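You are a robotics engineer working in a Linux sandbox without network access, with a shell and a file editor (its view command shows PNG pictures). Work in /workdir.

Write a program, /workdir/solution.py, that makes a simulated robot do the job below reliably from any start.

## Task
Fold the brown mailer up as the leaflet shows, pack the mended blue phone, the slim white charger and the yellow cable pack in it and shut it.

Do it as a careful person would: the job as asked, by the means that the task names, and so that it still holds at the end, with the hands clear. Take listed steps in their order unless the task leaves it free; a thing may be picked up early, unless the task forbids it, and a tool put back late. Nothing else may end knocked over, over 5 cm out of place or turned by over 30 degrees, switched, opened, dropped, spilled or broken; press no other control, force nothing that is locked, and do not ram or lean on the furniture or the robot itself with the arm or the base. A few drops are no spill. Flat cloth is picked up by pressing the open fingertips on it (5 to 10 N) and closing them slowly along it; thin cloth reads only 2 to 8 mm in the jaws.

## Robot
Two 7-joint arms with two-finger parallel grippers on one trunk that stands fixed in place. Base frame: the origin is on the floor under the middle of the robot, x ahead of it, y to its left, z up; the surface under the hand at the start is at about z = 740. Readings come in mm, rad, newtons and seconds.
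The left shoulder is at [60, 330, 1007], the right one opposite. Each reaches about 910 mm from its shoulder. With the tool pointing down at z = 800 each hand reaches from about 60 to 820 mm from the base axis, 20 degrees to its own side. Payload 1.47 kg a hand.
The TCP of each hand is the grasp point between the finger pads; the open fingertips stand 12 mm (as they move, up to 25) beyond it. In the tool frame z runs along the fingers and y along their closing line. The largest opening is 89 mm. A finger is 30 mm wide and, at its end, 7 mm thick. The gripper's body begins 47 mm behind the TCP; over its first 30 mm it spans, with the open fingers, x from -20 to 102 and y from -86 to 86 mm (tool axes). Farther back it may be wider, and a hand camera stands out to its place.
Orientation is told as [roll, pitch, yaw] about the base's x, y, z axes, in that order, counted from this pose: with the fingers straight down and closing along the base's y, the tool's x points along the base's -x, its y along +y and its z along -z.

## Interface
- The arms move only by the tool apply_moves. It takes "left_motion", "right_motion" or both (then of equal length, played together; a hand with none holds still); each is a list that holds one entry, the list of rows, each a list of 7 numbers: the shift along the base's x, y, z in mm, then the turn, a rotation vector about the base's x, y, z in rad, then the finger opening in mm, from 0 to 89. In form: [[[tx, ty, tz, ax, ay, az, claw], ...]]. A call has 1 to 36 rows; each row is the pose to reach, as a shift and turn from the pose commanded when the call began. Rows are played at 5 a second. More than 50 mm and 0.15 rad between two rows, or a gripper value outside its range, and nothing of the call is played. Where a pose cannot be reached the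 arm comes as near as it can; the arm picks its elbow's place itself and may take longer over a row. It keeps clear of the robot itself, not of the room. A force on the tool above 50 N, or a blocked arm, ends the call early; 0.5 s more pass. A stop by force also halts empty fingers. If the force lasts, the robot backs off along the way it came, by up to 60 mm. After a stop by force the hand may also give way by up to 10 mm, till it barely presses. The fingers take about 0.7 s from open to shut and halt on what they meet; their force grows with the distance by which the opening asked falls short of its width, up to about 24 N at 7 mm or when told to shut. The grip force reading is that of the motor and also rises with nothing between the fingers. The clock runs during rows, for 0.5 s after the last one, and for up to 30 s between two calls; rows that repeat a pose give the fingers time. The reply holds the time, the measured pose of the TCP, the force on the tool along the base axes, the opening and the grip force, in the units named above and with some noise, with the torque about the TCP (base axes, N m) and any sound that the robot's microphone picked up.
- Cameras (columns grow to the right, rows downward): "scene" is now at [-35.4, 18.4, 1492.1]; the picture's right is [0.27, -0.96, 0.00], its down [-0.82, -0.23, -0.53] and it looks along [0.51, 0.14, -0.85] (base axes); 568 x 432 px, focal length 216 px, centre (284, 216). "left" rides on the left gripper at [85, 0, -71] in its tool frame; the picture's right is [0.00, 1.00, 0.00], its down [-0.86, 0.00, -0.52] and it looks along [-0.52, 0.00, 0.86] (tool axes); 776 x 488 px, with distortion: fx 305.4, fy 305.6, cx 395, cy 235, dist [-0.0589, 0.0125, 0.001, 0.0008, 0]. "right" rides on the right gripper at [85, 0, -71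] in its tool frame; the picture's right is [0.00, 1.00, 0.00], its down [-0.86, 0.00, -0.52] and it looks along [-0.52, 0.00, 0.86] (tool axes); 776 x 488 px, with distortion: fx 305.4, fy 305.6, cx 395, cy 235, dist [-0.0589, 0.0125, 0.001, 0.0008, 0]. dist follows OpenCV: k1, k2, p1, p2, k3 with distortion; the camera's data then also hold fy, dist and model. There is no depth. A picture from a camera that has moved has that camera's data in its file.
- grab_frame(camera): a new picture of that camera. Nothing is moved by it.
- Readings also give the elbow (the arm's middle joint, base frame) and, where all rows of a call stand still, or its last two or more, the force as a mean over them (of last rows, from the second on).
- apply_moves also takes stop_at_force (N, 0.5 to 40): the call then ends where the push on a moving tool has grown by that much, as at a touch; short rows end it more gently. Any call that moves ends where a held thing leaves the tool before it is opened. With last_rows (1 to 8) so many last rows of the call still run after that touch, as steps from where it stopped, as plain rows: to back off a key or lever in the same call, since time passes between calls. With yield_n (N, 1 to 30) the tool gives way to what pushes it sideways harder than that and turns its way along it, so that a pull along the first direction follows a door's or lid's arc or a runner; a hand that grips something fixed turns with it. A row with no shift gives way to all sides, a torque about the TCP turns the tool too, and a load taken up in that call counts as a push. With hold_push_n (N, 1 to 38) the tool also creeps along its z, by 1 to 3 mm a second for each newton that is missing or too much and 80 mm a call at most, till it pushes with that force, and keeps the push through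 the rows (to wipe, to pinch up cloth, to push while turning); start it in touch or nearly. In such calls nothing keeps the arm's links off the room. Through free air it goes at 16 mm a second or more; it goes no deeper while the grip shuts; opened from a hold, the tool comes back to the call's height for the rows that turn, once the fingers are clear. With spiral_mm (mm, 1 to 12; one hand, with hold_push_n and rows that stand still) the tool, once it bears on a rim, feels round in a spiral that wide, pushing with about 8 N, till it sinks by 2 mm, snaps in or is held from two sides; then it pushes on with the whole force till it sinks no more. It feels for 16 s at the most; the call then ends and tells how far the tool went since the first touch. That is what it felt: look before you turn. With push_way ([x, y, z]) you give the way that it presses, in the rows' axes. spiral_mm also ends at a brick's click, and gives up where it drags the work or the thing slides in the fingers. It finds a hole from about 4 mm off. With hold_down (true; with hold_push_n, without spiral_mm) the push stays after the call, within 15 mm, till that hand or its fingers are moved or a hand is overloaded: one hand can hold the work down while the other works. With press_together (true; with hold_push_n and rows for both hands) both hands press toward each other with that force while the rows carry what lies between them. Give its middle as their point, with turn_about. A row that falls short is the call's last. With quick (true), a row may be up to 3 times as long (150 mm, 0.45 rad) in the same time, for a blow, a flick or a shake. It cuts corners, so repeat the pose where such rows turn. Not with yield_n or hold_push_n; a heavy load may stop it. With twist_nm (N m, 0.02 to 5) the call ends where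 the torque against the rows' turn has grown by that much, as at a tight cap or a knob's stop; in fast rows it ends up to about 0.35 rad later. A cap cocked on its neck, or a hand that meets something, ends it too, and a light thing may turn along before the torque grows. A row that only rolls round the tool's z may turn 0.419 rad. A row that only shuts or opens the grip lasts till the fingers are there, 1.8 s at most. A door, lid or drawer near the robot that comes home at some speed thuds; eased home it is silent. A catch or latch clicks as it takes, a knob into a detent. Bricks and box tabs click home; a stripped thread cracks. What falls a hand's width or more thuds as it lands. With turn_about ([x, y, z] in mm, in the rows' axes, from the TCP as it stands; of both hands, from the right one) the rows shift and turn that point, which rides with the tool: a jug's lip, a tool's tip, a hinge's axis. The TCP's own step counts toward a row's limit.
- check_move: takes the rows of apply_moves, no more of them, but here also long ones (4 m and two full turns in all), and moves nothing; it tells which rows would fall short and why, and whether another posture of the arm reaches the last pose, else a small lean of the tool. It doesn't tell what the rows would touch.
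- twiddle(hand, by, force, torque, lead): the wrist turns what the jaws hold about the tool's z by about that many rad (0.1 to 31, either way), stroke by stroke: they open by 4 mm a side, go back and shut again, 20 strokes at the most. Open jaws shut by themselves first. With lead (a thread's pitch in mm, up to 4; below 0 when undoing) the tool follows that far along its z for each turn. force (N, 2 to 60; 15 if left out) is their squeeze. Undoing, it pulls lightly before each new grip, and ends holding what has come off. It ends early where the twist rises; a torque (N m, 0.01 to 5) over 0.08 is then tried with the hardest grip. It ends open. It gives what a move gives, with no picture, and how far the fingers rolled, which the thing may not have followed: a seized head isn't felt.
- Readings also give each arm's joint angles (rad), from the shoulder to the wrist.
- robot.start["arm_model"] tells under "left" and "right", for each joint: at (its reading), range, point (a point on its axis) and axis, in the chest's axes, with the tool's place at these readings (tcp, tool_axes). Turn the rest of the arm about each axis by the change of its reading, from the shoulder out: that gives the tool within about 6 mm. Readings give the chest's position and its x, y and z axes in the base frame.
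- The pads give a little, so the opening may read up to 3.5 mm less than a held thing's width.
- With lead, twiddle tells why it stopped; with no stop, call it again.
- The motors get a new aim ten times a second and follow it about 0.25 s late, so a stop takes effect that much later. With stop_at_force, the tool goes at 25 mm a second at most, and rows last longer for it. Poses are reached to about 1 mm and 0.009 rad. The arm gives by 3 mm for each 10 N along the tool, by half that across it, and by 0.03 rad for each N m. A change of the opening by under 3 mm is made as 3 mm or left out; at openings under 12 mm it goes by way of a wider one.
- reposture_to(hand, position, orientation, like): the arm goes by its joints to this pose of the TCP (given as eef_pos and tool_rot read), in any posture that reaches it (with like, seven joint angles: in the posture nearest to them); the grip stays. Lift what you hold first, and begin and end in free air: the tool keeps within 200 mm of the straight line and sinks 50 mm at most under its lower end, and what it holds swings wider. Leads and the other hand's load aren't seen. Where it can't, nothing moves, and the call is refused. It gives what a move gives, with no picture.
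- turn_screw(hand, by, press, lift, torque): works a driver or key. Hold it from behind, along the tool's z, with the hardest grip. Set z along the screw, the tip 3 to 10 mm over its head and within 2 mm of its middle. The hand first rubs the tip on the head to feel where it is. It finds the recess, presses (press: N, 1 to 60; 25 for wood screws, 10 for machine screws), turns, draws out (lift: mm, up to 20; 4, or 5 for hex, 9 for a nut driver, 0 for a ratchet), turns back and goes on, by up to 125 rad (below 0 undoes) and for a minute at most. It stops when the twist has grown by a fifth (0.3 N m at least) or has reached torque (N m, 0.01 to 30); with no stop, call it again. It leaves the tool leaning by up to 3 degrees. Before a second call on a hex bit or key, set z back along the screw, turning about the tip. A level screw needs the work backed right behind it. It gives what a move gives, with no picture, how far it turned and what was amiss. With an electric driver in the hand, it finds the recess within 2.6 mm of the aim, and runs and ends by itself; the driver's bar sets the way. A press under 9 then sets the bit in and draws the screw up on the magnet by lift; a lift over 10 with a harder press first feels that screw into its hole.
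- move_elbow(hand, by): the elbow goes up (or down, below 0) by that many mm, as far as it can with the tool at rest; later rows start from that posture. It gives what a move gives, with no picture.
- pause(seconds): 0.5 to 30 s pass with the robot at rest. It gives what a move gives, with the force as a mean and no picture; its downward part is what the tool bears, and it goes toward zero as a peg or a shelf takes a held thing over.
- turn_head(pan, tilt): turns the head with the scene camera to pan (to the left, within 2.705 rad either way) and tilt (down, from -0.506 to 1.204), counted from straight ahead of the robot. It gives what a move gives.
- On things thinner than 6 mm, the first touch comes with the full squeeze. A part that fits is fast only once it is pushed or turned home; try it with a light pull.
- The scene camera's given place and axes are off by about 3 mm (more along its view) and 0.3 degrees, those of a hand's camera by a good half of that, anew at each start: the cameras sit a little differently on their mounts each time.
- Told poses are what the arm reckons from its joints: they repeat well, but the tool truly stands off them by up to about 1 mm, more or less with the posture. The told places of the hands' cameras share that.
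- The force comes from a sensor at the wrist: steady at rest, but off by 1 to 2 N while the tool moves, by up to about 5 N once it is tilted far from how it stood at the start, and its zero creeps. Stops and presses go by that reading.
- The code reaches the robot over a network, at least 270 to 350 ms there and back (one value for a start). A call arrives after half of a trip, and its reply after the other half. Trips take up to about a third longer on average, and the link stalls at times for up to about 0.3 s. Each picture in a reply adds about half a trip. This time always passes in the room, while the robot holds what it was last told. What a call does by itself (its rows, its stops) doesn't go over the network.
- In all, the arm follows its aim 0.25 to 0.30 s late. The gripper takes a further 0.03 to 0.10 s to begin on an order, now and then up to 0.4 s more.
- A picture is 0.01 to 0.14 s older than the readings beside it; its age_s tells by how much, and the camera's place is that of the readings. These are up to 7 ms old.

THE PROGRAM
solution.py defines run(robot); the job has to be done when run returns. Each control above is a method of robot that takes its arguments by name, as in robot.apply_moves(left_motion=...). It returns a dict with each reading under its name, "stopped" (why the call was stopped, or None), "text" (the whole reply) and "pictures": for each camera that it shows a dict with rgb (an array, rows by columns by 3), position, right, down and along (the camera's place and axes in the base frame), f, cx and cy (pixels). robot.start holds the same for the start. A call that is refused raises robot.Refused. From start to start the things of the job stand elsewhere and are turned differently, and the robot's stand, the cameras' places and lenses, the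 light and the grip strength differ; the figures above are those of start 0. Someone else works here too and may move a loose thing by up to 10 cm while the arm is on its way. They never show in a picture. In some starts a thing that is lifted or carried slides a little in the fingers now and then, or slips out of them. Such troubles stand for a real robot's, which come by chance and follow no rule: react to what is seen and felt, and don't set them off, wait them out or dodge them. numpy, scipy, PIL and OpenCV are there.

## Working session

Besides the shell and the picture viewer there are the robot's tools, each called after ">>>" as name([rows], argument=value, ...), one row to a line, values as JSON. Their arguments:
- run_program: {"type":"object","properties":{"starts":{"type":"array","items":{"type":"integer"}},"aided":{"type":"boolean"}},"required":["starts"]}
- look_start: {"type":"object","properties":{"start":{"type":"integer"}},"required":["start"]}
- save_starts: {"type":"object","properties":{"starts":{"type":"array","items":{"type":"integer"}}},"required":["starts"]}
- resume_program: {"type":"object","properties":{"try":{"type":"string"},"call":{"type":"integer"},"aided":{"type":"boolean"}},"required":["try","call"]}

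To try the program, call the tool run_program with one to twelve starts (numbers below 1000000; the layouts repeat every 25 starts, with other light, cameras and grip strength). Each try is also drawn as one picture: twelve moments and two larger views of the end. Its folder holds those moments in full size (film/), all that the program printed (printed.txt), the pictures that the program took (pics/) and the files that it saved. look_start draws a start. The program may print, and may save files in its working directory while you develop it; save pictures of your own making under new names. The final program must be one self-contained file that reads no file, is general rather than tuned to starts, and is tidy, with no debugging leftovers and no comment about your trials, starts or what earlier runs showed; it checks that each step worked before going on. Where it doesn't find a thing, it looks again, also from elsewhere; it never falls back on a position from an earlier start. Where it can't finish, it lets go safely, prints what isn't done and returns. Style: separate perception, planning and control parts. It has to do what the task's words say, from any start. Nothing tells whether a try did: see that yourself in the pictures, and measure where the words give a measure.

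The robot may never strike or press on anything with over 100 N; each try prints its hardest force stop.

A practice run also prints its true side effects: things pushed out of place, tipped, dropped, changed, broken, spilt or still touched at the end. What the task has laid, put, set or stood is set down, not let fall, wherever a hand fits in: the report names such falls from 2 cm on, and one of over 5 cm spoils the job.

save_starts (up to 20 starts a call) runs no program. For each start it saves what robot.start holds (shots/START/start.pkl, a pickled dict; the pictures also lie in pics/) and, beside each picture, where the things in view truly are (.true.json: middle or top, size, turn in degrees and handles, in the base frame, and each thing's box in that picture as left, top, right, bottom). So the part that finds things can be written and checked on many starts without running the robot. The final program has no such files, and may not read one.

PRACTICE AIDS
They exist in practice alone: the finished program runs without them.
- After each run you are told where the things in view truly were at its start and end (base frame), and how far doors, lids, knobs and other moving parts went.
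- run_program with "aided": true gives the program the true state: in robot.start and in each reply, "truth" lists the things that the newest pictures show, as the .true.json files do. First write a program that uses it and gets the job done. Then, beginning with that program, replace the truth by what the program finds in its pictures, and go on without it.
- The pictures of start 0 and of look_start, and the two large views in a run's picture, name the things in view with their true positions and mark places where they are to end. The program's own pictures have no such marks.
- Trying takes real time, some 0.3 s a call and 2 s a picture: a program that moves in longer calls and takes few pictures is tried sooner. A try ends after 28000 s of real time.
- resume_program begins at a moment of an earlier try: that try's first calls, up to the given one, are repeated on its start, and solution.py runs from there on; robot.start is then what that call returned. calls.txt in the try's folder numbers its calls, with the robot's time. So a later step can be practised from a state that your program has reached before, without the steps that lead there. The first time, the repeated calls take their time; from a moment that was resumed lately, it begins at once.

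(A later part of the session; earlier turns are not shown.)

```bash
cd /workdir; ls; wc -l src/*.py; tail -n 80 runs/070_start28/log.txt
```

```text
__pycache__
dev
lf
lg
ll
mk
pics
py
runs
shots
solution.py
src
start0
  152 src/1_geometry.py
  280 src/2_perception.py
  482 src/3_planning.py
  173 src/4_control.py
  523 src/5_job.py
 1610 total
#269 715s locate<pack<logged r 161,-286,200 F 0,-0,-0 g89  
ITEM  270 charger [-0.5  0.7] -0 true [507.0, -155.0, 754.0] 0
#271 719s feel<close_in<pick r 159,-288,133 F 0,-0,-0 g66  
ITEM  272 charger [-0.5  0.7] -1 true [507.0, -155.0, 754.0] 0
ROOM 272 charger [39.0, 37.0]
#273 724s feel<close_in<pick r 158,-289,53 F 0,-0,-0 g66  
ITEM  274 charger [-0.5  0.7] 2 true [507.0, -155.0, 754.0] 0
#275 729s touch<pick<pack r 159,-289,7 F -0,-1,0 g66  
#276 730s pick<pack<logged r 159,-289,13 F 0,-1,-0 g66  
#277 732s set_gap<pick<pack r 159,-289,10 F 0,-0,-0 g51  
#278 734s carry<carry<pick r 159,-289,111 F 0,-0,-0 g51  
#279 739s carry<carry<put r -50,-279,105 F 0,-0,-1 g51  
#280 742s carry<carry<put r -50,-280,105 F 0,-0,-1 g51  
#281 744s carry<carry<put r -34,-181,97 F 0,-0,-1 g51  
OBS  282 err [-0.2 -0.8 -0.4] share 0.90 lid=2(1)
#283 747s carry<put<pack r -34,-151,98 F 1,-0,-1 g50  
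DROP charger
#284 749s set_gap<carry<put r -34,-151,99 F 1,-0,-0 g56  heard: thud 
#285 751s set_gap<carry<put r -34,-151,96 F 1,-0,-0 g0  
#286 752s carry<carry<put r -34,-151,96 F 1,-0,-0 g0  
TROUBLE pack the charger the item slipped out of the fingers
#287 755s withdraw<back_off r -34,-150,155 F 0,0,-0 g0  
#288 756s withdraw<back_off r -34,-150,245 F 0,-0,-0 g0  
== pack the charger (call 288)
OBS  289 err [-0.1 -0.1  0. ] share 0.91 lid=2(1)
#290 758s locate<pack<logged r -34,-150,246 F 0,-0,-0 g0  
#291 764s reposture<locate<pack r -34,-151,188 F 0,-0,-0 g0  q[ 0.9  0.1 -0.1  1.9  0.   1.1  2.2]
#292 765s locate<pack<logged r -34,-151,200 F 1,-0,-0 g89  
ITEM  293 charger [0.3 0.5] 0 true [388.0, 53.0, 748.0] 0
#294 772s reposture<pick<pack r -34,-146,270 F -0,-0,-0 g89  q[ 0.7  0.1  0.2  1.8 -0.   1.3 -1.9]
#295 778s feel<close_in<pick r -34,-146,133 F 0,-0,-0 g66  
ITEM  296 charger [-0.9  3. ] 0 true [388.0, 53.0, 748.0] 0
ROOM 296 charger [14.0, 50.0]
#297 783s feel<slide<pick r -38,-109,66 F 0,0,0 g0  
TROUBLE pack the charger something is in the way of the right hand
#298 785s withdraw<back_off r -37,-130,122 F 0,-0,-0 g0  
#299 787s withdraw<back_off r -36,-130,247 F 0,-0,-0 g0  
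== pack the charger (call 299)
OBS  300 err [-0.3 -0.8  0. ] share 0.92 lid=2(1)
#301 789s locate<pack<logged r -37,-131,247 F 0,0,-1 g0  
#302 795s reposture<locate<pack r -36,-145,188 F 0,-0,-0 g0  q[ 0.8  0.1  0.   1.9 -0.   1.1  2.3]
#303 797s locate<pack<logged r -36,-145,200 F 0,-0,-0 g89  
ITEM  304 charger [0.3 0.5] 0 true [388.0, 53.0, 748.0] 0
#305 803s reposture<pick<pack r -34,-147,271 F 0,-0,-0 g89  q[ 0.7  0.1  0.2  1.8 -0.   1.3 -1.9]
#306 809s feel<close_in<pick r -34,-148,133 F 1,-0,-0 g66  
ITEM  307 charger [-1.6  1.1] 2 true [388.0, 53.0, 748.0] 0
ROOM 307 charger [16.0, 50.0]
#308 815s feel<slide<pick r -40,-112,57 F 0,-0,-0 g0  @480,176,-23.5 
TROUBLE pack the charger something is in the way of the right hand
#309 817s withdraw<back_off r -37,-133,112 F 0,0,-1 g0  
#310 819s withdraw<back_off r -37,-133,248 F 1,-0,-1 g0  
== pack the charger (call 310)
OBS  311 err [ 0.1 -1.1  0.1] share 0.92 lid=2(1)
#312 821s locate<pack<logged r -37,-133,248 F 1,-0,-1 g0  
#313 827s reposture<locate<pack r -36,-148,188 F 1,-0,-0 g0  q[ 0.8  0.1  0.   1.9 -0.   1.1  2.3]
#314 828s locate<pack<logged r -36,-148,200 F 1,-0,-0 g89  
ITEM  315 charger [0.3 0.4] 0 true [388.0, 53.0, 748.0] 0
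#316 835s reposture<pick<pack r -34,-148,271 F 1,-0,-1 g89  q[ 0.7  0.1  0.1  1.8 -0.   1.3 -1.9]
#317 841s feel<close_in<pick r -35,-148,133 F 0,-0,-0 g66  
ITEM  318 charger [-1.6  1.1] 0 true [388.0, 53.0, 748.0] 0
ROOM 318 charger [17.0, 50.0]
#319 847s feel<slide<pick r -39,-113,56 F 1,-0,-0 g0  
TROUBLE pack the charger something is in the way of the right hand
#320 849s withdraw<back_off r -37,-133,112 F 0,-0,-1 g0  
#321 851s withdraw<back_off r -38,-133,247 F 1,-0,-0 g0  @481,177,-24.0 
== pack the charger (call 321)
OBS  322 err [-0.1 -0.9  0.2] share 0.92 lid=2(1)
#323 853s locate<pack<logged r -38,-135,247 F 1,-0,-0 g0  
#324 859s reposture<locate<pack r -37,-150,188 F 0,0,-0 g0  q[ 0.8  0.1  0.   1.9 -0.   1.1  2.3]
#325 860s locate<pack<logged r -36,-150,200 F 1,-0,-1 g89  
ITEM  326 charger [0.3 0.4] 0 true [388.0, 53.0, 748.0] 0
#327 867s reposture<pick<pack r -35,-150,270 F 0,-0,-1 g89  q[ 0.8  0.1  0.1  1.8 -0.   1.3 -1.9]
#328 873s feel<close_in<pick r -35,-150,133 F 0,-0,-0 g66  
ITEM  329 charger [-0.9  3. ] 0 true [388.0, 53.0, 748.0] 0
ROOM 329 charger [16.0, 50.0]
#330 879s feel<slide<pick r -39,-112,56 F 0,-0,-0 g0  @482,179,-23.7 
TROUBLE pack the charger something is in the way of the right hand
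#331 881s withdraw<back_off r -38,-132,113 F 1,0,-1 g0  
#332 883s withdraw<back_off r -38,-133,247 F 1,-0,-0 g0  
END 883.0 riw=98 row=90 rfe=90 rwt=81 fw=89 bw=89 lid=1 liw=97 low=90 lwt=82 llw=1 tf=0 rlw=1 rbe=90
```

```bash
cd /workdir; cat src/3_planning.py
```

```text
# ======================================================================== planning

class Aim(NamedTuple):
    """A pose of the TCP with an opening. None keeps a value; `step` is the longest row on the way there."""
    p: np.ndarray = None
    R: np.ndarray = None
    gap: float = None
    step: float = None

    def by(self, step):
        return self._replace(step=step)

    def moved(self, shift):
        return self._replace(p=self.p + shift)


STILL = Aim()
WRIST = 247.0       # from the TCP to the wrist's centre
STRETCHED = 0.45    # the elbow's joint (rad) where the arm is all but straight
GRIP_HEIGHT = 5.0   # of the fingertips over the underside of a carried item
PLAY = 8.0          # between an item and each open finger
FINGER_ROOM = 22.0  # needed beside an item


def apart(a, b):
    """How far two poses are apart, as felt at the wrist (mm)."""
    return length(a.p - b.p) + WRIST * length(rotvec(a.R @ b.R.T))


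def paced(aims, step):
    return [aim if aim.step else aim.by(step) for aim in aims]


def finger_length(gap):
    """How far the fingertips stand beyond the TCP."""
    return float(np.interp(gap, [0, 10, 20, 30, 45, 60, 75, 89], [24.3, 24.8, 25, 24.8, 23.5, 21, 17.2, 12]))


class Arm:
    """Kinematics and give of one arm."""

    def __init__(self, start, side):
        model = start['arm_model'][HANDS[side]]
        axes, chest = np.array(start['chest axes'], float), vec(*start['chest position'])
        self.side, self.zero, self.limits = side, np.array(model['at']), np.array(model['range'])
        self.points = np.array(model['point']) @ axes + chest
        self.axes = np.array([unit(axis) for axis in np.array(model['axis']) @ axes])
        self.tcp = np.array(model['tcp']) @ axes + chest
        self.R = Rotation.from_matrix((np.array(model['tool_axes']) @ axes).T).as_matrix()
        self.shoulder = self.points[0]

    def forward(self, joints):
        """The tool's pose and the Jacobian."""
        R, shift, points, axes = np.eye(3), np.zeros(3), [], []
        for point, axis, angle in zip(self.points, self.axes, joints - self.zero):
            points.append(R @ point + shift)
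            axes.append(R @ axis)
            joint = rotation(axis * angle)
            R, shift = R @ joint, shift + R @ (point - joint @ point)
        p = R @ self.tcp + shift
        return p, R @ self.R, np.vstack([np.cross(axes, p - np.array(points)).T, np.array(axes).T])

    def solve(self, aim, joints):
        """Joint angles for a pose, from nearby ones and with little swivel of the elbow, and what is missing (mm)."""
        scale, freedom = vec(300, 300, 300, 1, 1, 1), vec(1, 1, 0.1, 1, 1, 1, 1)
        for _ in range(60):
            p, R, jacobian = self.forward(joints)
            error, jacobian = np.append(aim.p - p, rotvec(aim.R @ R.T)) / scale, jacobian / scale[:, None]
            if abs(error).max() < 1e-3:
                break
            change = (jacobian * freedom).T @ np.linalg.solve(jacobian * freedom @ jacobian.T + 1e-3 * np.eye(6), error)
            joints = joints + change * min(1, 0.4 / abs(change).max())
            joints[:6] = np.clip(joints[:6], self.limits[:6, 0] + 0.05, self.limits[:6, 1] - 0.05)
            joints[3] = max(joints[3], STRETCHED)
        return joints, 300 * length(error)

    def eased(self, aim, joints):
        """The pose, rolled about the tool as far as needed to keep the last joint off its ends, and its joints."""
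        joints = self.solve(aim, joints)[0]
        R = self.forward(joints)[1]
        joints[6] = np.clip(joints[6], -2.7, 2.7)
        return aim._replace(R=self.forward(joints)[1] @ R.T @ aim.R), joints

    def seed(self, aim, swivel, bend):
        """Rough elbow-up joint angles for a pose, with this swivel of the elbow and bend of the wrist."""
        wrist = aim.p - WRIST * aim.R[:, 2] - self.shoulder
        base = swivel - self.side * math.atan2(wrist[1], wrist[0])
        return max((vec(base, 0.3, -swivel, 1.7, 0, bend, roll) for roll in np.arange(-3, 3.1, 0.5)),
                   key=lambda joints: np.sum(self.forward(joints)[1] * aim.R))

    def posture(self, start, work):
        """Joint angles for a pose, from which the poses of some work are reached far from any limit."""
        poses = [start]
        for aim in work:
            if len(poses) == 1 or aim.p is not None and apart(aim, poses[-1]) > 50:
                poses.append(aim)
        path = [Aim(a.p + k * (b.p - a.p), rotation(k * rotvec(b.R @ a.R.T)) @ a.R)
                for a, b in zip(poses, poses[1:]) for k in (0.5, 1)][1:]
        options = []
        for swivel, bend in itertools.product((0, 0.35, -0.35, 0.7, -0.7, 1.05, -1.05) if work else (0,), (1.3, -0.5)):
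            first, missing = self.solve(start, self.seed(start, swivel, bend))
            track, cost = [first], missing + abs(first[4]) * (0.5 if first[5] > 0 else 3)
            for aim in path:
                joints, missing = self.solve(aim, track[-1])
                track.append(joints)
                cost += min(missing, 10) / len(path)
            track = np.array(track)
            worked = track[min(1, len(path)):]
            track[:, 6] -= 2 * math.pi * round(worked[:, 6].mean() / (2 * math.pi))
            cost += 2 * abs(track[:, 2]).mean() + 2 * max(0.3 - abs(track[:, 5]).min(), 0)
            cost += 8 * np.maximum(abs(worked[:, ::2]).max(axis=0) - 2.75, 0).sum() if work else 0
            options.append((cost, list(track[0])))
        return np.array(min(options)[1])

    def preloaded(self, joints, aim, force, point):
        """The pose to command, for the tool to stand at `aim` while `force` acts on it at `point`."""
        jacobian, z = self.forward(joints)[2], aim.R[:, 2]
        load = np.append(force, np.cross(point - aim.p, force))
        give = jacobian @ (vec(0.7, 0.9, 1.15, 1.1, 1.0, 1.35, 2) * 1e-6 * (load @ jacobian))
        give += np.append(0.18 * force + 0.11 * z * (z @ force), 0.027e-3 * load[3:])
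        return aim._replace(p=aim.p - give[:3], R=rotation(-give[3:]) @ aim.R)


class Hold(NamedTuple):
    """Where and how shut fingers pin the mailer down, in its own axes."""
    side: int
    attitude: tuple
    via: tuple
    spot: tuple
    force: float
    by_joints: bool = False     # the wrist would flip on a straight way there


HOLD_UNDER_LID = Hold(RIGHT, (-25, -15, -42), ((-35, -120, 110),), (-35, -55, CARD), 30, True)
HOLD_FAR_SIDE = Hold(RIGHT, (180, 0, -15), ((0, -200, 80),), (0, -200, CARD), 30)
HOLD_MIDDLE = Hold(RIGHT, (0, 0, -30), ((5, -60, 130), (12, 0, 60)), (12, 0, CARD), 30)
HOLD_NEAR_SIDE = Hold(RIGHT, (0, 0, -30), ((12, -150, 80),), (12, -135, CARD), 35)
HOLD_FLOOR = {side: Hold(side, (-90 * side, 0, 10 * side), ((-2, 60 * side, 110),), (-2, 42 * side, CARD), 30)
              for side in HANDS}
HOLD_RIM = {side: Hold(side, (-90 * side, 0, 20 * side), ((-35, 132 * side, 120),), (-30, 112 * side, 60), 25)
            for side in HANDS}


class Stroke(NamedTuple):
    """Shifts from the present pose, made while pushing with a force along a way."""
    shifts: list
    way: np.ndarray
    force: float


class EdgeRun(NamedTuple):
    """A finger's run with the free edge of a panel: the fingertip's pose at the edge, and the strokes from there."""
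    start: Aim
    outward: np.ndarray
    strokes: list


def outer_face(crease, outward, angle, radius):
    """A point on the outer face of a panel that is folded up from the table."""
    return (crease + outward * (radius * cosd(angle) + CARD / 2 * sind(angle))
            + W * (radius * sind(angle) + CARD / 2 * (1 - cosd(angle))))


def lid_point(angle, radius, inward, v=0.0):
    """A point `radius` along the lid and `inward` off it, with the lid folded down by `angle` from upright."""
    return vec(62.5 - radius * sind(angle) - inward * cosd(angle), v,
               66.5 + radius * cosd(angle) - inward * sind(angle))


class Plan:
    """Poses and paths for a mailer at a given place."""

    def __init__(self, frame):
        self.frame = frame

    # ---- single poses

    def attitude(self, yaw, lean_u=0.0, lean_v=0.0):
        """The tool turned by `yaw` from the mailer's axes, with its top leaning toward +u and +v."""
        return self.frame.R @ rotation(np.radians([-lean_v, lean_u, 0])) @ turn(W, yaw) @ DOWN

    def tip(self, point, R, gap=0.0, x=0.0, y=0.0):
        """The place (x, y) of the fingertips' plane at a point."""
        return Aim(self.frame.to_base(point) - R @ vec(x, y, finger_length(gap)), R, gap)

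    def corner(self, point, normal, R):
        """The corner of the shut fingertips that first meets a face with this normal, at a point."""
        x, y, _ = np.sign(self.frame.R @ normal @ R)
        return self.tip(point, R, 0, -15 * x, -7 * y)

    def resting(self, point, R):
        """The shut fingertips over a point, with their lowest corner at its height."""
        return self.tip(vec(*point) + W * (15 * abs(R[2, 0]) + 7 * abs(R[2, 1])), R)

    def behind(self, crease, outward, angle, span, radius, R, gap=0.0, pad=None):
        """A finger that leans on a raised panel from outside: its back, or the place `pad` across its pad."""
        local = self.frame.R.T @ R
        finger = np.sign(local[:, 1] @ outward)
        if pad is None:
            profile = [(-finger * 7, 0), (-finger * 7.01, -8.4), (-finger * 13, -8.5), (-finger * 13, -40)]
        else:
            profile = [(finger * gap / 2, 0), (finger * gap / 2, -38)]
        points = np.array([local @ vec(0, y, z) for y, z in profile])
        ahead, above = (points - points[0]) @ outward, (points - points[0]) @ W
        height, top = (outer_face(crease, outward, angle, r) - crease for r in (radius, span))
        needs = [(height[2] + up - CARD / 2) / math.tan(math.radians(angle)) + CARD / 2 / sind(angle) - out
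                 for out, up in zip(ahead, above) if height[2] + up <= top[2]]
        if angle < 100:
            needs.append(top @ outward - np.interp(top[2] - height[2], np.maximum.accumulate(above), ahead))
        return self.tip(crease + outward * max(needs) + W * height[2], R, gap, pad or 0, profile[0][0])

    def lookout(self, arm, yaw, u=-30.0, v=180.0, lean=0.0):
        """High beside the mailer, clear of it and of the other hand, with the camera on it."""
        tip = self.frame.to_base((u, arm.side * v, 260))
        tip[0] = max(tip[0], 330)
        aim = overhead(arm, tip, self.frame.yaw + yaw)
        return aim._replace(R=turn(self.frame.R[:, 0], -arm.side * lean) @ aim.R)

    def hold(self, hold):
        """The way to a hold, and the pose in which the fingers should touch."""
        R = self.attitude(*hold.attitude)
        touch = self.resting(hold.spot, R)
        return [self.tip(point, R) for point in hold.via] + [touch.moved(W * 25)], touch

    def edge_run(self, edge, way, force, stops, pace, R, gap, finger):
        strokes = [Stroke([np.zeros(3)] * 8, self.frame.R @ unit(way(stops[0])), force(stops[0]))]
        for a, b in zip(stops, stops[1:]):
            angles = np.linspace(a, b, max(3, int(length(edge(b) - edge(a)) / pace)) + 1)[1:]
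            strokes.append(Stroke([self.frame.R @ (edge(angle) - edge(a)) for angle in angles],
                                  self.frame.R @ unit(way((a + b) / 2)), force(a)))
        return EdgeRun(self.tip(edge(stops[0]), R, gap, *finger), -unit(strokes[0].way * (1, 1, 0)), strokes)

    def drag(self, grip, goal):
        """The way of a hand that takes the mailer along to another place."""
        start, way = self.frame, []
        count = math.ceil(max(length(goal.origin - start.origin) / 10, abs(goal.yaw - start.yaw) / 2.5, 1))
        for k in np.arange(1, count + 1) / count:
            frame = Frame(*(start.origin + k * (goal.origin - start.origin))[:2],
                          start.yaw + k * (goal.yaw - start.yaw))
            way.append(Aim(frame.to_base(start.to_local(grip.p)), frame.R @ start.R.T @ grip.R))
        return way

    # ---- back wall: the left hand lifts it by the front edge of the left wing

    def back_wall_runs(self, angle):
        """Two runs: up from the table, and from the angle to which it falls back."""
        def edge(a):
            return outer_face(vec(FLOOR_U, 103, 0), U, a, 173.5 - min(a, 22) * 0.06)
        return (self.edge_run(edge, lambda a: vec(-cosd(a), -0.33, -sind(a)), lambda a: 7 - min(a, 25) * 0.06,
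                              (0, 12, 24, 35, 46), 3.5, self.attitude(289, 3.8, 1.3), 80, (-15, 40)),
                self.edge_run(edge, lambda a: vec(-cosd(a * 0.8), -0.2, -sind(a * 0.8)), lambda a: 5 - a * 0.04,
                              np.linspace(angle, 47, 4), 4, self.attitude(272, 7), 80, (-15, 40)))

    def back_wall_over(self):
        R = self.attitude(272, 7)

        def pad(angle):
            return self.behind(vec(FLOOR_U, 103, 0), U, angle, 173, 158, R, 80, -15)
        return (paced(map(pad, range(56, 121, 8)), 10) + paced(map(pad, range(110, 44, -8)), 25)
                + [self.tip((150, 170, 200), R, 80)])

    def back_wall_crease(self, angle):
        """The way that bends the back wall far over, and the way back."""
        def back(v, angle, span, radius):
            R = self.attitude(270, np.interp(angle, (50, 90), (-5, 10)))
            return self.behind(vec(FLOOR_U, v, 0), U, angle, span, radius, R)
        first = back(120, angle - 7, 171, 150)
        down = [back(120, 126, 171, 150), back(70, 126, 240, 115), back(20, 125, 240, 75), back(-30, 125, 240, 52)]
        there = [first.moved(self.frame.R @ vec(0, 25, 40)), first.by(20)]
        there += paced([back(120, a, 171, 150) for a in np.arange(angle, 126, 8)] + down, 13)
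        there += [back(-30, a, 240, 52).by(2.5) for a in (131, 137)]
        away = [back(-30, a, 240, 52).by(4) for a in (138, 126)] + down[-2::-1]
        away += [back(120, a, 171, 150) for a in range(117, 68, -8)] + [self.tip((120, 185, 170), first.R)]
        return there, paced(away, 25)

    def flap_grip(self, angle):
        """The way to take the upright lid by its top, and the grip."""
        R, u = self.attitude(270, 3), FLOOR_U + 215 * cosd(angle) - 3
        way = [self.tip((u, 170, 265), R, 80), self.tip((u, 0, 265), R, 80), self.tip((u, 0, 225), R, 80).by(20)]
        return way, self.tip((u, 0, 215), R)

    # ---- front wall

    def front_wall_runs(self, angle):
        R = self.attitude(270, -6)

        def edge(a):
            return outer_face(vec(-FLOOR_U, 65, 0), -U, a, WALL)
        return (self.edge_run(edge, lambda a: vec(cosd(a), 0, -sind(a)), lambda a: 9,
                              (0, 15, 30, 45), 2.5, R, 60, (0, -30)),
                self.edge_run(edge, lambda a: vec(cosd(a * 0.8), 0, -sind(a * 0.8)), lambda a: 7,
                              np.linspace(angle, 54, 3), 2.5, R, 60, (0, -30)))

    def front_wall_over(self):
        R = self.attitude(270, -6)

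        def pad(angle):
            return self.behind(vec(-FLOOR_U, 65, 0), -U, angle, WALL, 52, R, 60, 0)
        return (paced(map(pad, range(62, 111, 8)), 5) + paced(map(pad, range(100, 39, -15)), 15)
                + [self.tip((-115, 65, 85), R, 60).by(15)])

    def front_wall_crease(self, angle):
        R = self.attitude(270, -5)

        def back(a):
            return self.behind(vec(-FLOOR_U, -40, 0), -U, a, WALL, 52, R)
        there = [self.tip((-135, 80, 110), R), self.tip((-135, -40, 75), R), back(angle - 17).by(20)]
        there += paced(map(back, np.linspace(angle - 5, 131, 8)), 6) + [back(137).by(2.5)]
        away = paced(map(back, range(140, 69, -10)), 10) + [self.tip((-100, -40, 110), R).by(15)]
        return there, away + [self.tip((-100, 130, 110), R)]

    # ---- ears

    def ear(self, side, end):
        """The way that bends an ear (end -1 in front, +1 at the back) far in, and the way back."""
        R = self.attitude(0, 0, 50 * side)

        def tip(u, v, w=25):
            return self.tip((end * u, side * v, w), R, 0, 0, -side * 7)
        there = [tip(118, 190, 45), tip(118, 140)]
        sweep = ((78, 146), (60, 142), (44, 134), (28, 115), (16, 101), (16, 84), (26, 68))
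        there += [tip(u, v).by(7) for u, v in sweep]
        away = [tip(u, v).by(12) for u, v in ((24, 70), (16, 84), (16, 125))]
        return [tip(16, 215, 90)] + there + [tip(31, 63).by(3)], away + [tip(16, 185, 45)]

    def walls_upright(self, side):
        """The way that pushes the front and the back wall upright."""
        R = self.attitude(0, 0, 50 * side)
        spots = ((-115, 170, 70, 45), (-115, 88, 52, 45), (-95, 88, 52, 45), (-75, 88, 52, 5), (-100, 88, 52, 8),
                 (-100, 175, 150, 45), (135, 175, 150, 45), (135, 118, 130, 45), (105, 118, 130, 45),
                 (66, 118, 130, 6), (105, 118, 130, 8), (115, 180, 150, 45), (0, 200, 170, 45))
        return [self.tip((u, side * v, w), R).by(step) for u, v, w, step in spots]

    # ---- side walls

    def pad(self, side, v, w, gap, lean, outer=False):
        """The jaws across a side wall, with their middle or the tip of the outer pad at (v, w)."""
        return self.tip((0, side * v, w), self.attitude(0, 0, lean * side), gap, 0, outer * side * gap / 2)

    def side_runs(self, side, angle):
        R, outward = self.attitude(0, 0, 4 * side), side * V

        def edge(a):
            return outer_face(171.5 * outward, outward, a, 66)
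        return (self.edge_run(edge, lambda a: -outward * cosd(a) - W * sind(a), lambda a: 7 - a * 0.04,
                              (0, 18, 36, 54), 2.5, R, 50, (0, side * 25)),
                self.edge_run(edge, lambda a: -outward * cosd(a * 0.8) - W * sind(a * 0.8), lambda a: 4,
                              np.linspace(angle, 56, 3), 3, R, 50, (0, side * 25)))

    def side_grip(self, side):
        """From the lifted edge to a grip on the inner wall."""
        spots = ((203, 43, 50, 18), (194, 37, 40, 33), (189, 33.5, 24, 36))
        way = [self.pad(side, *spot, outer=True) for spot in spots]
        return paced(way, 5) + [self.pad(side, 187.6, 34.4, 0, 36).by(4), STILL, STILL]

    def side_raised(self, side, angle, depth):
        """The grip, `depth` along the inner wall, with the outer wall raised to an angle."""
        inner = max(54, angle + 4)
        parts = ((WALL, angle), (RIM_WIDTH, (angle + inner) / 2), (depth, inner))
        return self.pad(side, FLOOR_V + sum(r * cosd(a) for r, a in parts),
                        CARD / 2 + sum(r * sind(a) for r, a in parts), 0, 90 - inner)

    def side_top(self, side):
        """The way that lays the inner wall over the rim, the poses that press it there, and the way back."""
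        there = [self.pad(side, 230, 130, 0, 30), self.pad(side, 200, 60, 0, 30)]
        there += [self.pad(side, 109 + 80 * cosd(a), 1.5 + 80 * sind(a), 0, 30).by(8) for a in (42, 55, 68, 80, 90)]
        there += [self.pad(side, 98, 81, 0, 12).by(3), self.pad(side, 97, 76, 0, 0).by(3)]
        presses = [(self.pad(side, 97, 72, 0, 0), 12), (self.pad(side, 96, 68, 0, 0), 24)]
        away = [self.pad(side, v, w, 0, lean).by(step) for v, w, lean, step in
                ((97, 78, 0, 4), (100, 95, 10, 15), (115, 130, 30, 15), (210, 130, 35, 15))]
        return there, presses, away

    def side_roll(self, side):
        """The outer pad pushes the outer wall up, while the inner pad rolls the inner wall down into the box."""
        def wall(angle, radius, gap, lean):
            _, v, w = outer_face(FLOOR_V * V, V, angle, radius)
            return self.pad(side, v, w, gap, lean, outer=True)
        roll = ((45, 56, 45, 48), (55, 56, 45, 43), (66, 56, 45, 37), (78, 56, 45, 30), (88, 56, 45, 22),
                (89, 55, 45, 5), (90, 40, 42, 0), (90, 25, 36, 0), (90, 13, 33, 0), (90, 17, 26, 0),
                (90, 21, 20, 0), (90, 25, 13, 0))
        way = [self.pad(side, 210, 90, 45, 45, outer=True).by(15), wall(35, 56, 45, 50).by(15)]
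        return way + [wall(*spot).by(5) for spot in roll] + [self.astride(side, 29, 0)] + [STILL] * 3

    def astride(self, side, w, gap):
        """The jaws astride a finished side wall."""
        return self.pad(side, 99.8, w, gap, 0)

    # ---- packing

    def turned_for_grip(self, place):
        """An item's place, with the one of its two yaws that keeps the hand's camera off the lid."""
        u, v, _ = self.frame.to_local(place.origin)
        best = self.frame.yaw + 45 if u < FLOOR_U and v > -215 else 140
        return Frame(place.x, place.y, best + wrap(place.yaw - best, 180))

    def to_box(self, item, grip):
        """The way from an item's place to beside the mailer. The tool rolls the way that its last joint allows."""
        yaw = self.frame.yaw + item.yaw
        beside = self.tip((-50, -280, 105), self.attitude(item.yaw), item.width)._replace(gap=None)
        return [beside._replace(R=turn(W, (grip + yaw) / 2) @ DOWN), beside]

    def into_box(self, item):
        """The way from beside the mailer to over the item's place, and the pose that sets it down there."""
        (u, v, w), R = item.place, self.attitude(item.yaw)
        spots = ((-34, -180, 92, 45), (-34, v, 92, 30), (u - 2, v, 76, 15), (u, v, w, None))
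        *way, down = [self.tip((a, b, c + GRIP_HEIGHT), R, item.width)._replace(gap=None, step=step)
                      for a, b, c, step in spots]
        return way, down

    # ---- lid

    def wing(self, side):
        """The way that bends a wing far in, and the way back. The lid gives a little under the push."""
        R = self.attitude(0, 0, 55 * side)

        def on(angle, lid):
            point = lid_point(lid, 58, 43 * sind(angle) - CARD / 2 * cosd(angle),
                              side * (LID_V + 43 * cosd(angle) + CARD / 2 * sind(angle)))
            return self.corner(point, vec(1 if angle <= 90 else -1, side, 0), R)

        def free(inward, v):
            return self.corner(lid_point(0, 58, inward, side * v), vec(1, side, 0), R)
        there = [free(-30, 168), free(-25, 135), on(0, 0).by(8)]
        there += paced([on(20, 6), on(40, 9), on(60, 7), on(80, 3), free(55, 95),
                        on(110, -3), on(130, -8), on(145, -11), on(155, -12)], 5)
        return there, paced([on(140, -6), on(120, 0), on(95, 0), free(60, 130)], 10) + [free(60, 190).by(30)]

    def flap_pinch(self, lid, angle, gap=0.0, back=0.0):
        """The jaws on the tuck flap, from the upper left."""
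        R = self.frame.R @ turn(V, -lid - angle) @ turn(U, -45) @ turn(W, 270) @ DOWN
        aim = self.tip(lid_point(lid, LID + 36 * cosd(angle), 36 * sind(angle), 35), R, 3)
        return aim.moved(-R[:, 2] * back)._replace(gap=gap)

    def lid_shut(self, start):
        """Open jaws astride lid and flap: the way until the flap is behind the front wall, and the rest of it."""
        def jaws(lid, radius, lean, gap):
            middle = lid_point(lid, radius, -CARD / 2) - vec(cosd(lean), 0, sind(lean)) * gap / 2
            return self.tip(middle, self.attitude(270, -lean), gap)

        def on_both(lid, flap, along, radius):
            front = lid_point(lid, LID + along * cosd(flap) + CARD / 2 * sind(flap),
                              along * sind(flap) - CARD / 2 * cosd(flap))
            span = lid_point(lid, radius, -CARD / 2) - front
            return jaws(lid, radius, math.degrees(math.atan2(span[2], span[0])), length(span))
        first = jaws(start - 6, 97 + start / 10, -20, 86)
        way = [first.moved(W * 80), first.by(15)]
        way += [jaws(lid, 95, -20, 86).by(6) for lid in np.linspace(min(start + 5, 53), 53, 6)]
        way += [jaws(53, 92, -20, 66), STILL]
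        way += [on_both(*spot).by(3) for spot in ((53, 52, 44, 90), (53, 70, 44, 85), (53, 88, 44, 80),
                                                  (53, 104, 43, 75), (54, 118, 42, 72), (59, 118, 41, 72),
                                                  (64, 114, 39, 72), (69, 109, 35, 72))]
        last = jaws(86, 74, 8, 72)
        return (way + [jaws(70, 72, 8, 72).by(3), STILL],
                [jaws(78, 74, 8, 72).by(3), last.by(3), last.moved(W * 45).by(15)])

    def over_lid(self, w):
        return self.tip((-42, 0, w), self.attitude(270))


def overhead(arm, tip, yaw, gap=0.0):
    """The fingertips at a point, the tool pointing down or, if that is too far, leaning toward its shoulder."""
    away = (tip - arm.shoulder) * (1, 1, 0)
    lean = math.asin(np.clip((length(away) - 590) / 250, 0, 0.6))
    R = rotation(np.cross(unit(away), W) * lean) @ turn(W, yaw) @ DOWN
    return Aim(tip - R[:, 2] * finger_length(gap), R, gap)


def around_item(item, place, height):
    """Open jaws across an item, with the tips of the shut ones at a height over the table."""
    R = place.R @ DOWN
    p = place.to_base((0, 0, height + finger_length(item.width))) + R[:, 0] * item.off_middle
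    return Aim(p, R, item.width + 2 * PLAY)


def beside_item(item, place, side):
    """Shut fingers that lean over an item, with an edge of their tips just past its top edge on one side."""
    outward = side * place.R[:, 1]
    R = turn(np.cross(outward, W), 20) @ place.R @ DOWN
    edge = place.to_base((0, side * (item.width / 2 + 4), TRAY + ITEM_TOP - 3))
    return Aim(edge - R @ vec(0, -7 * np.sign(outward @ R[:, 1]), finger_length(0)), R, 0.0)
```

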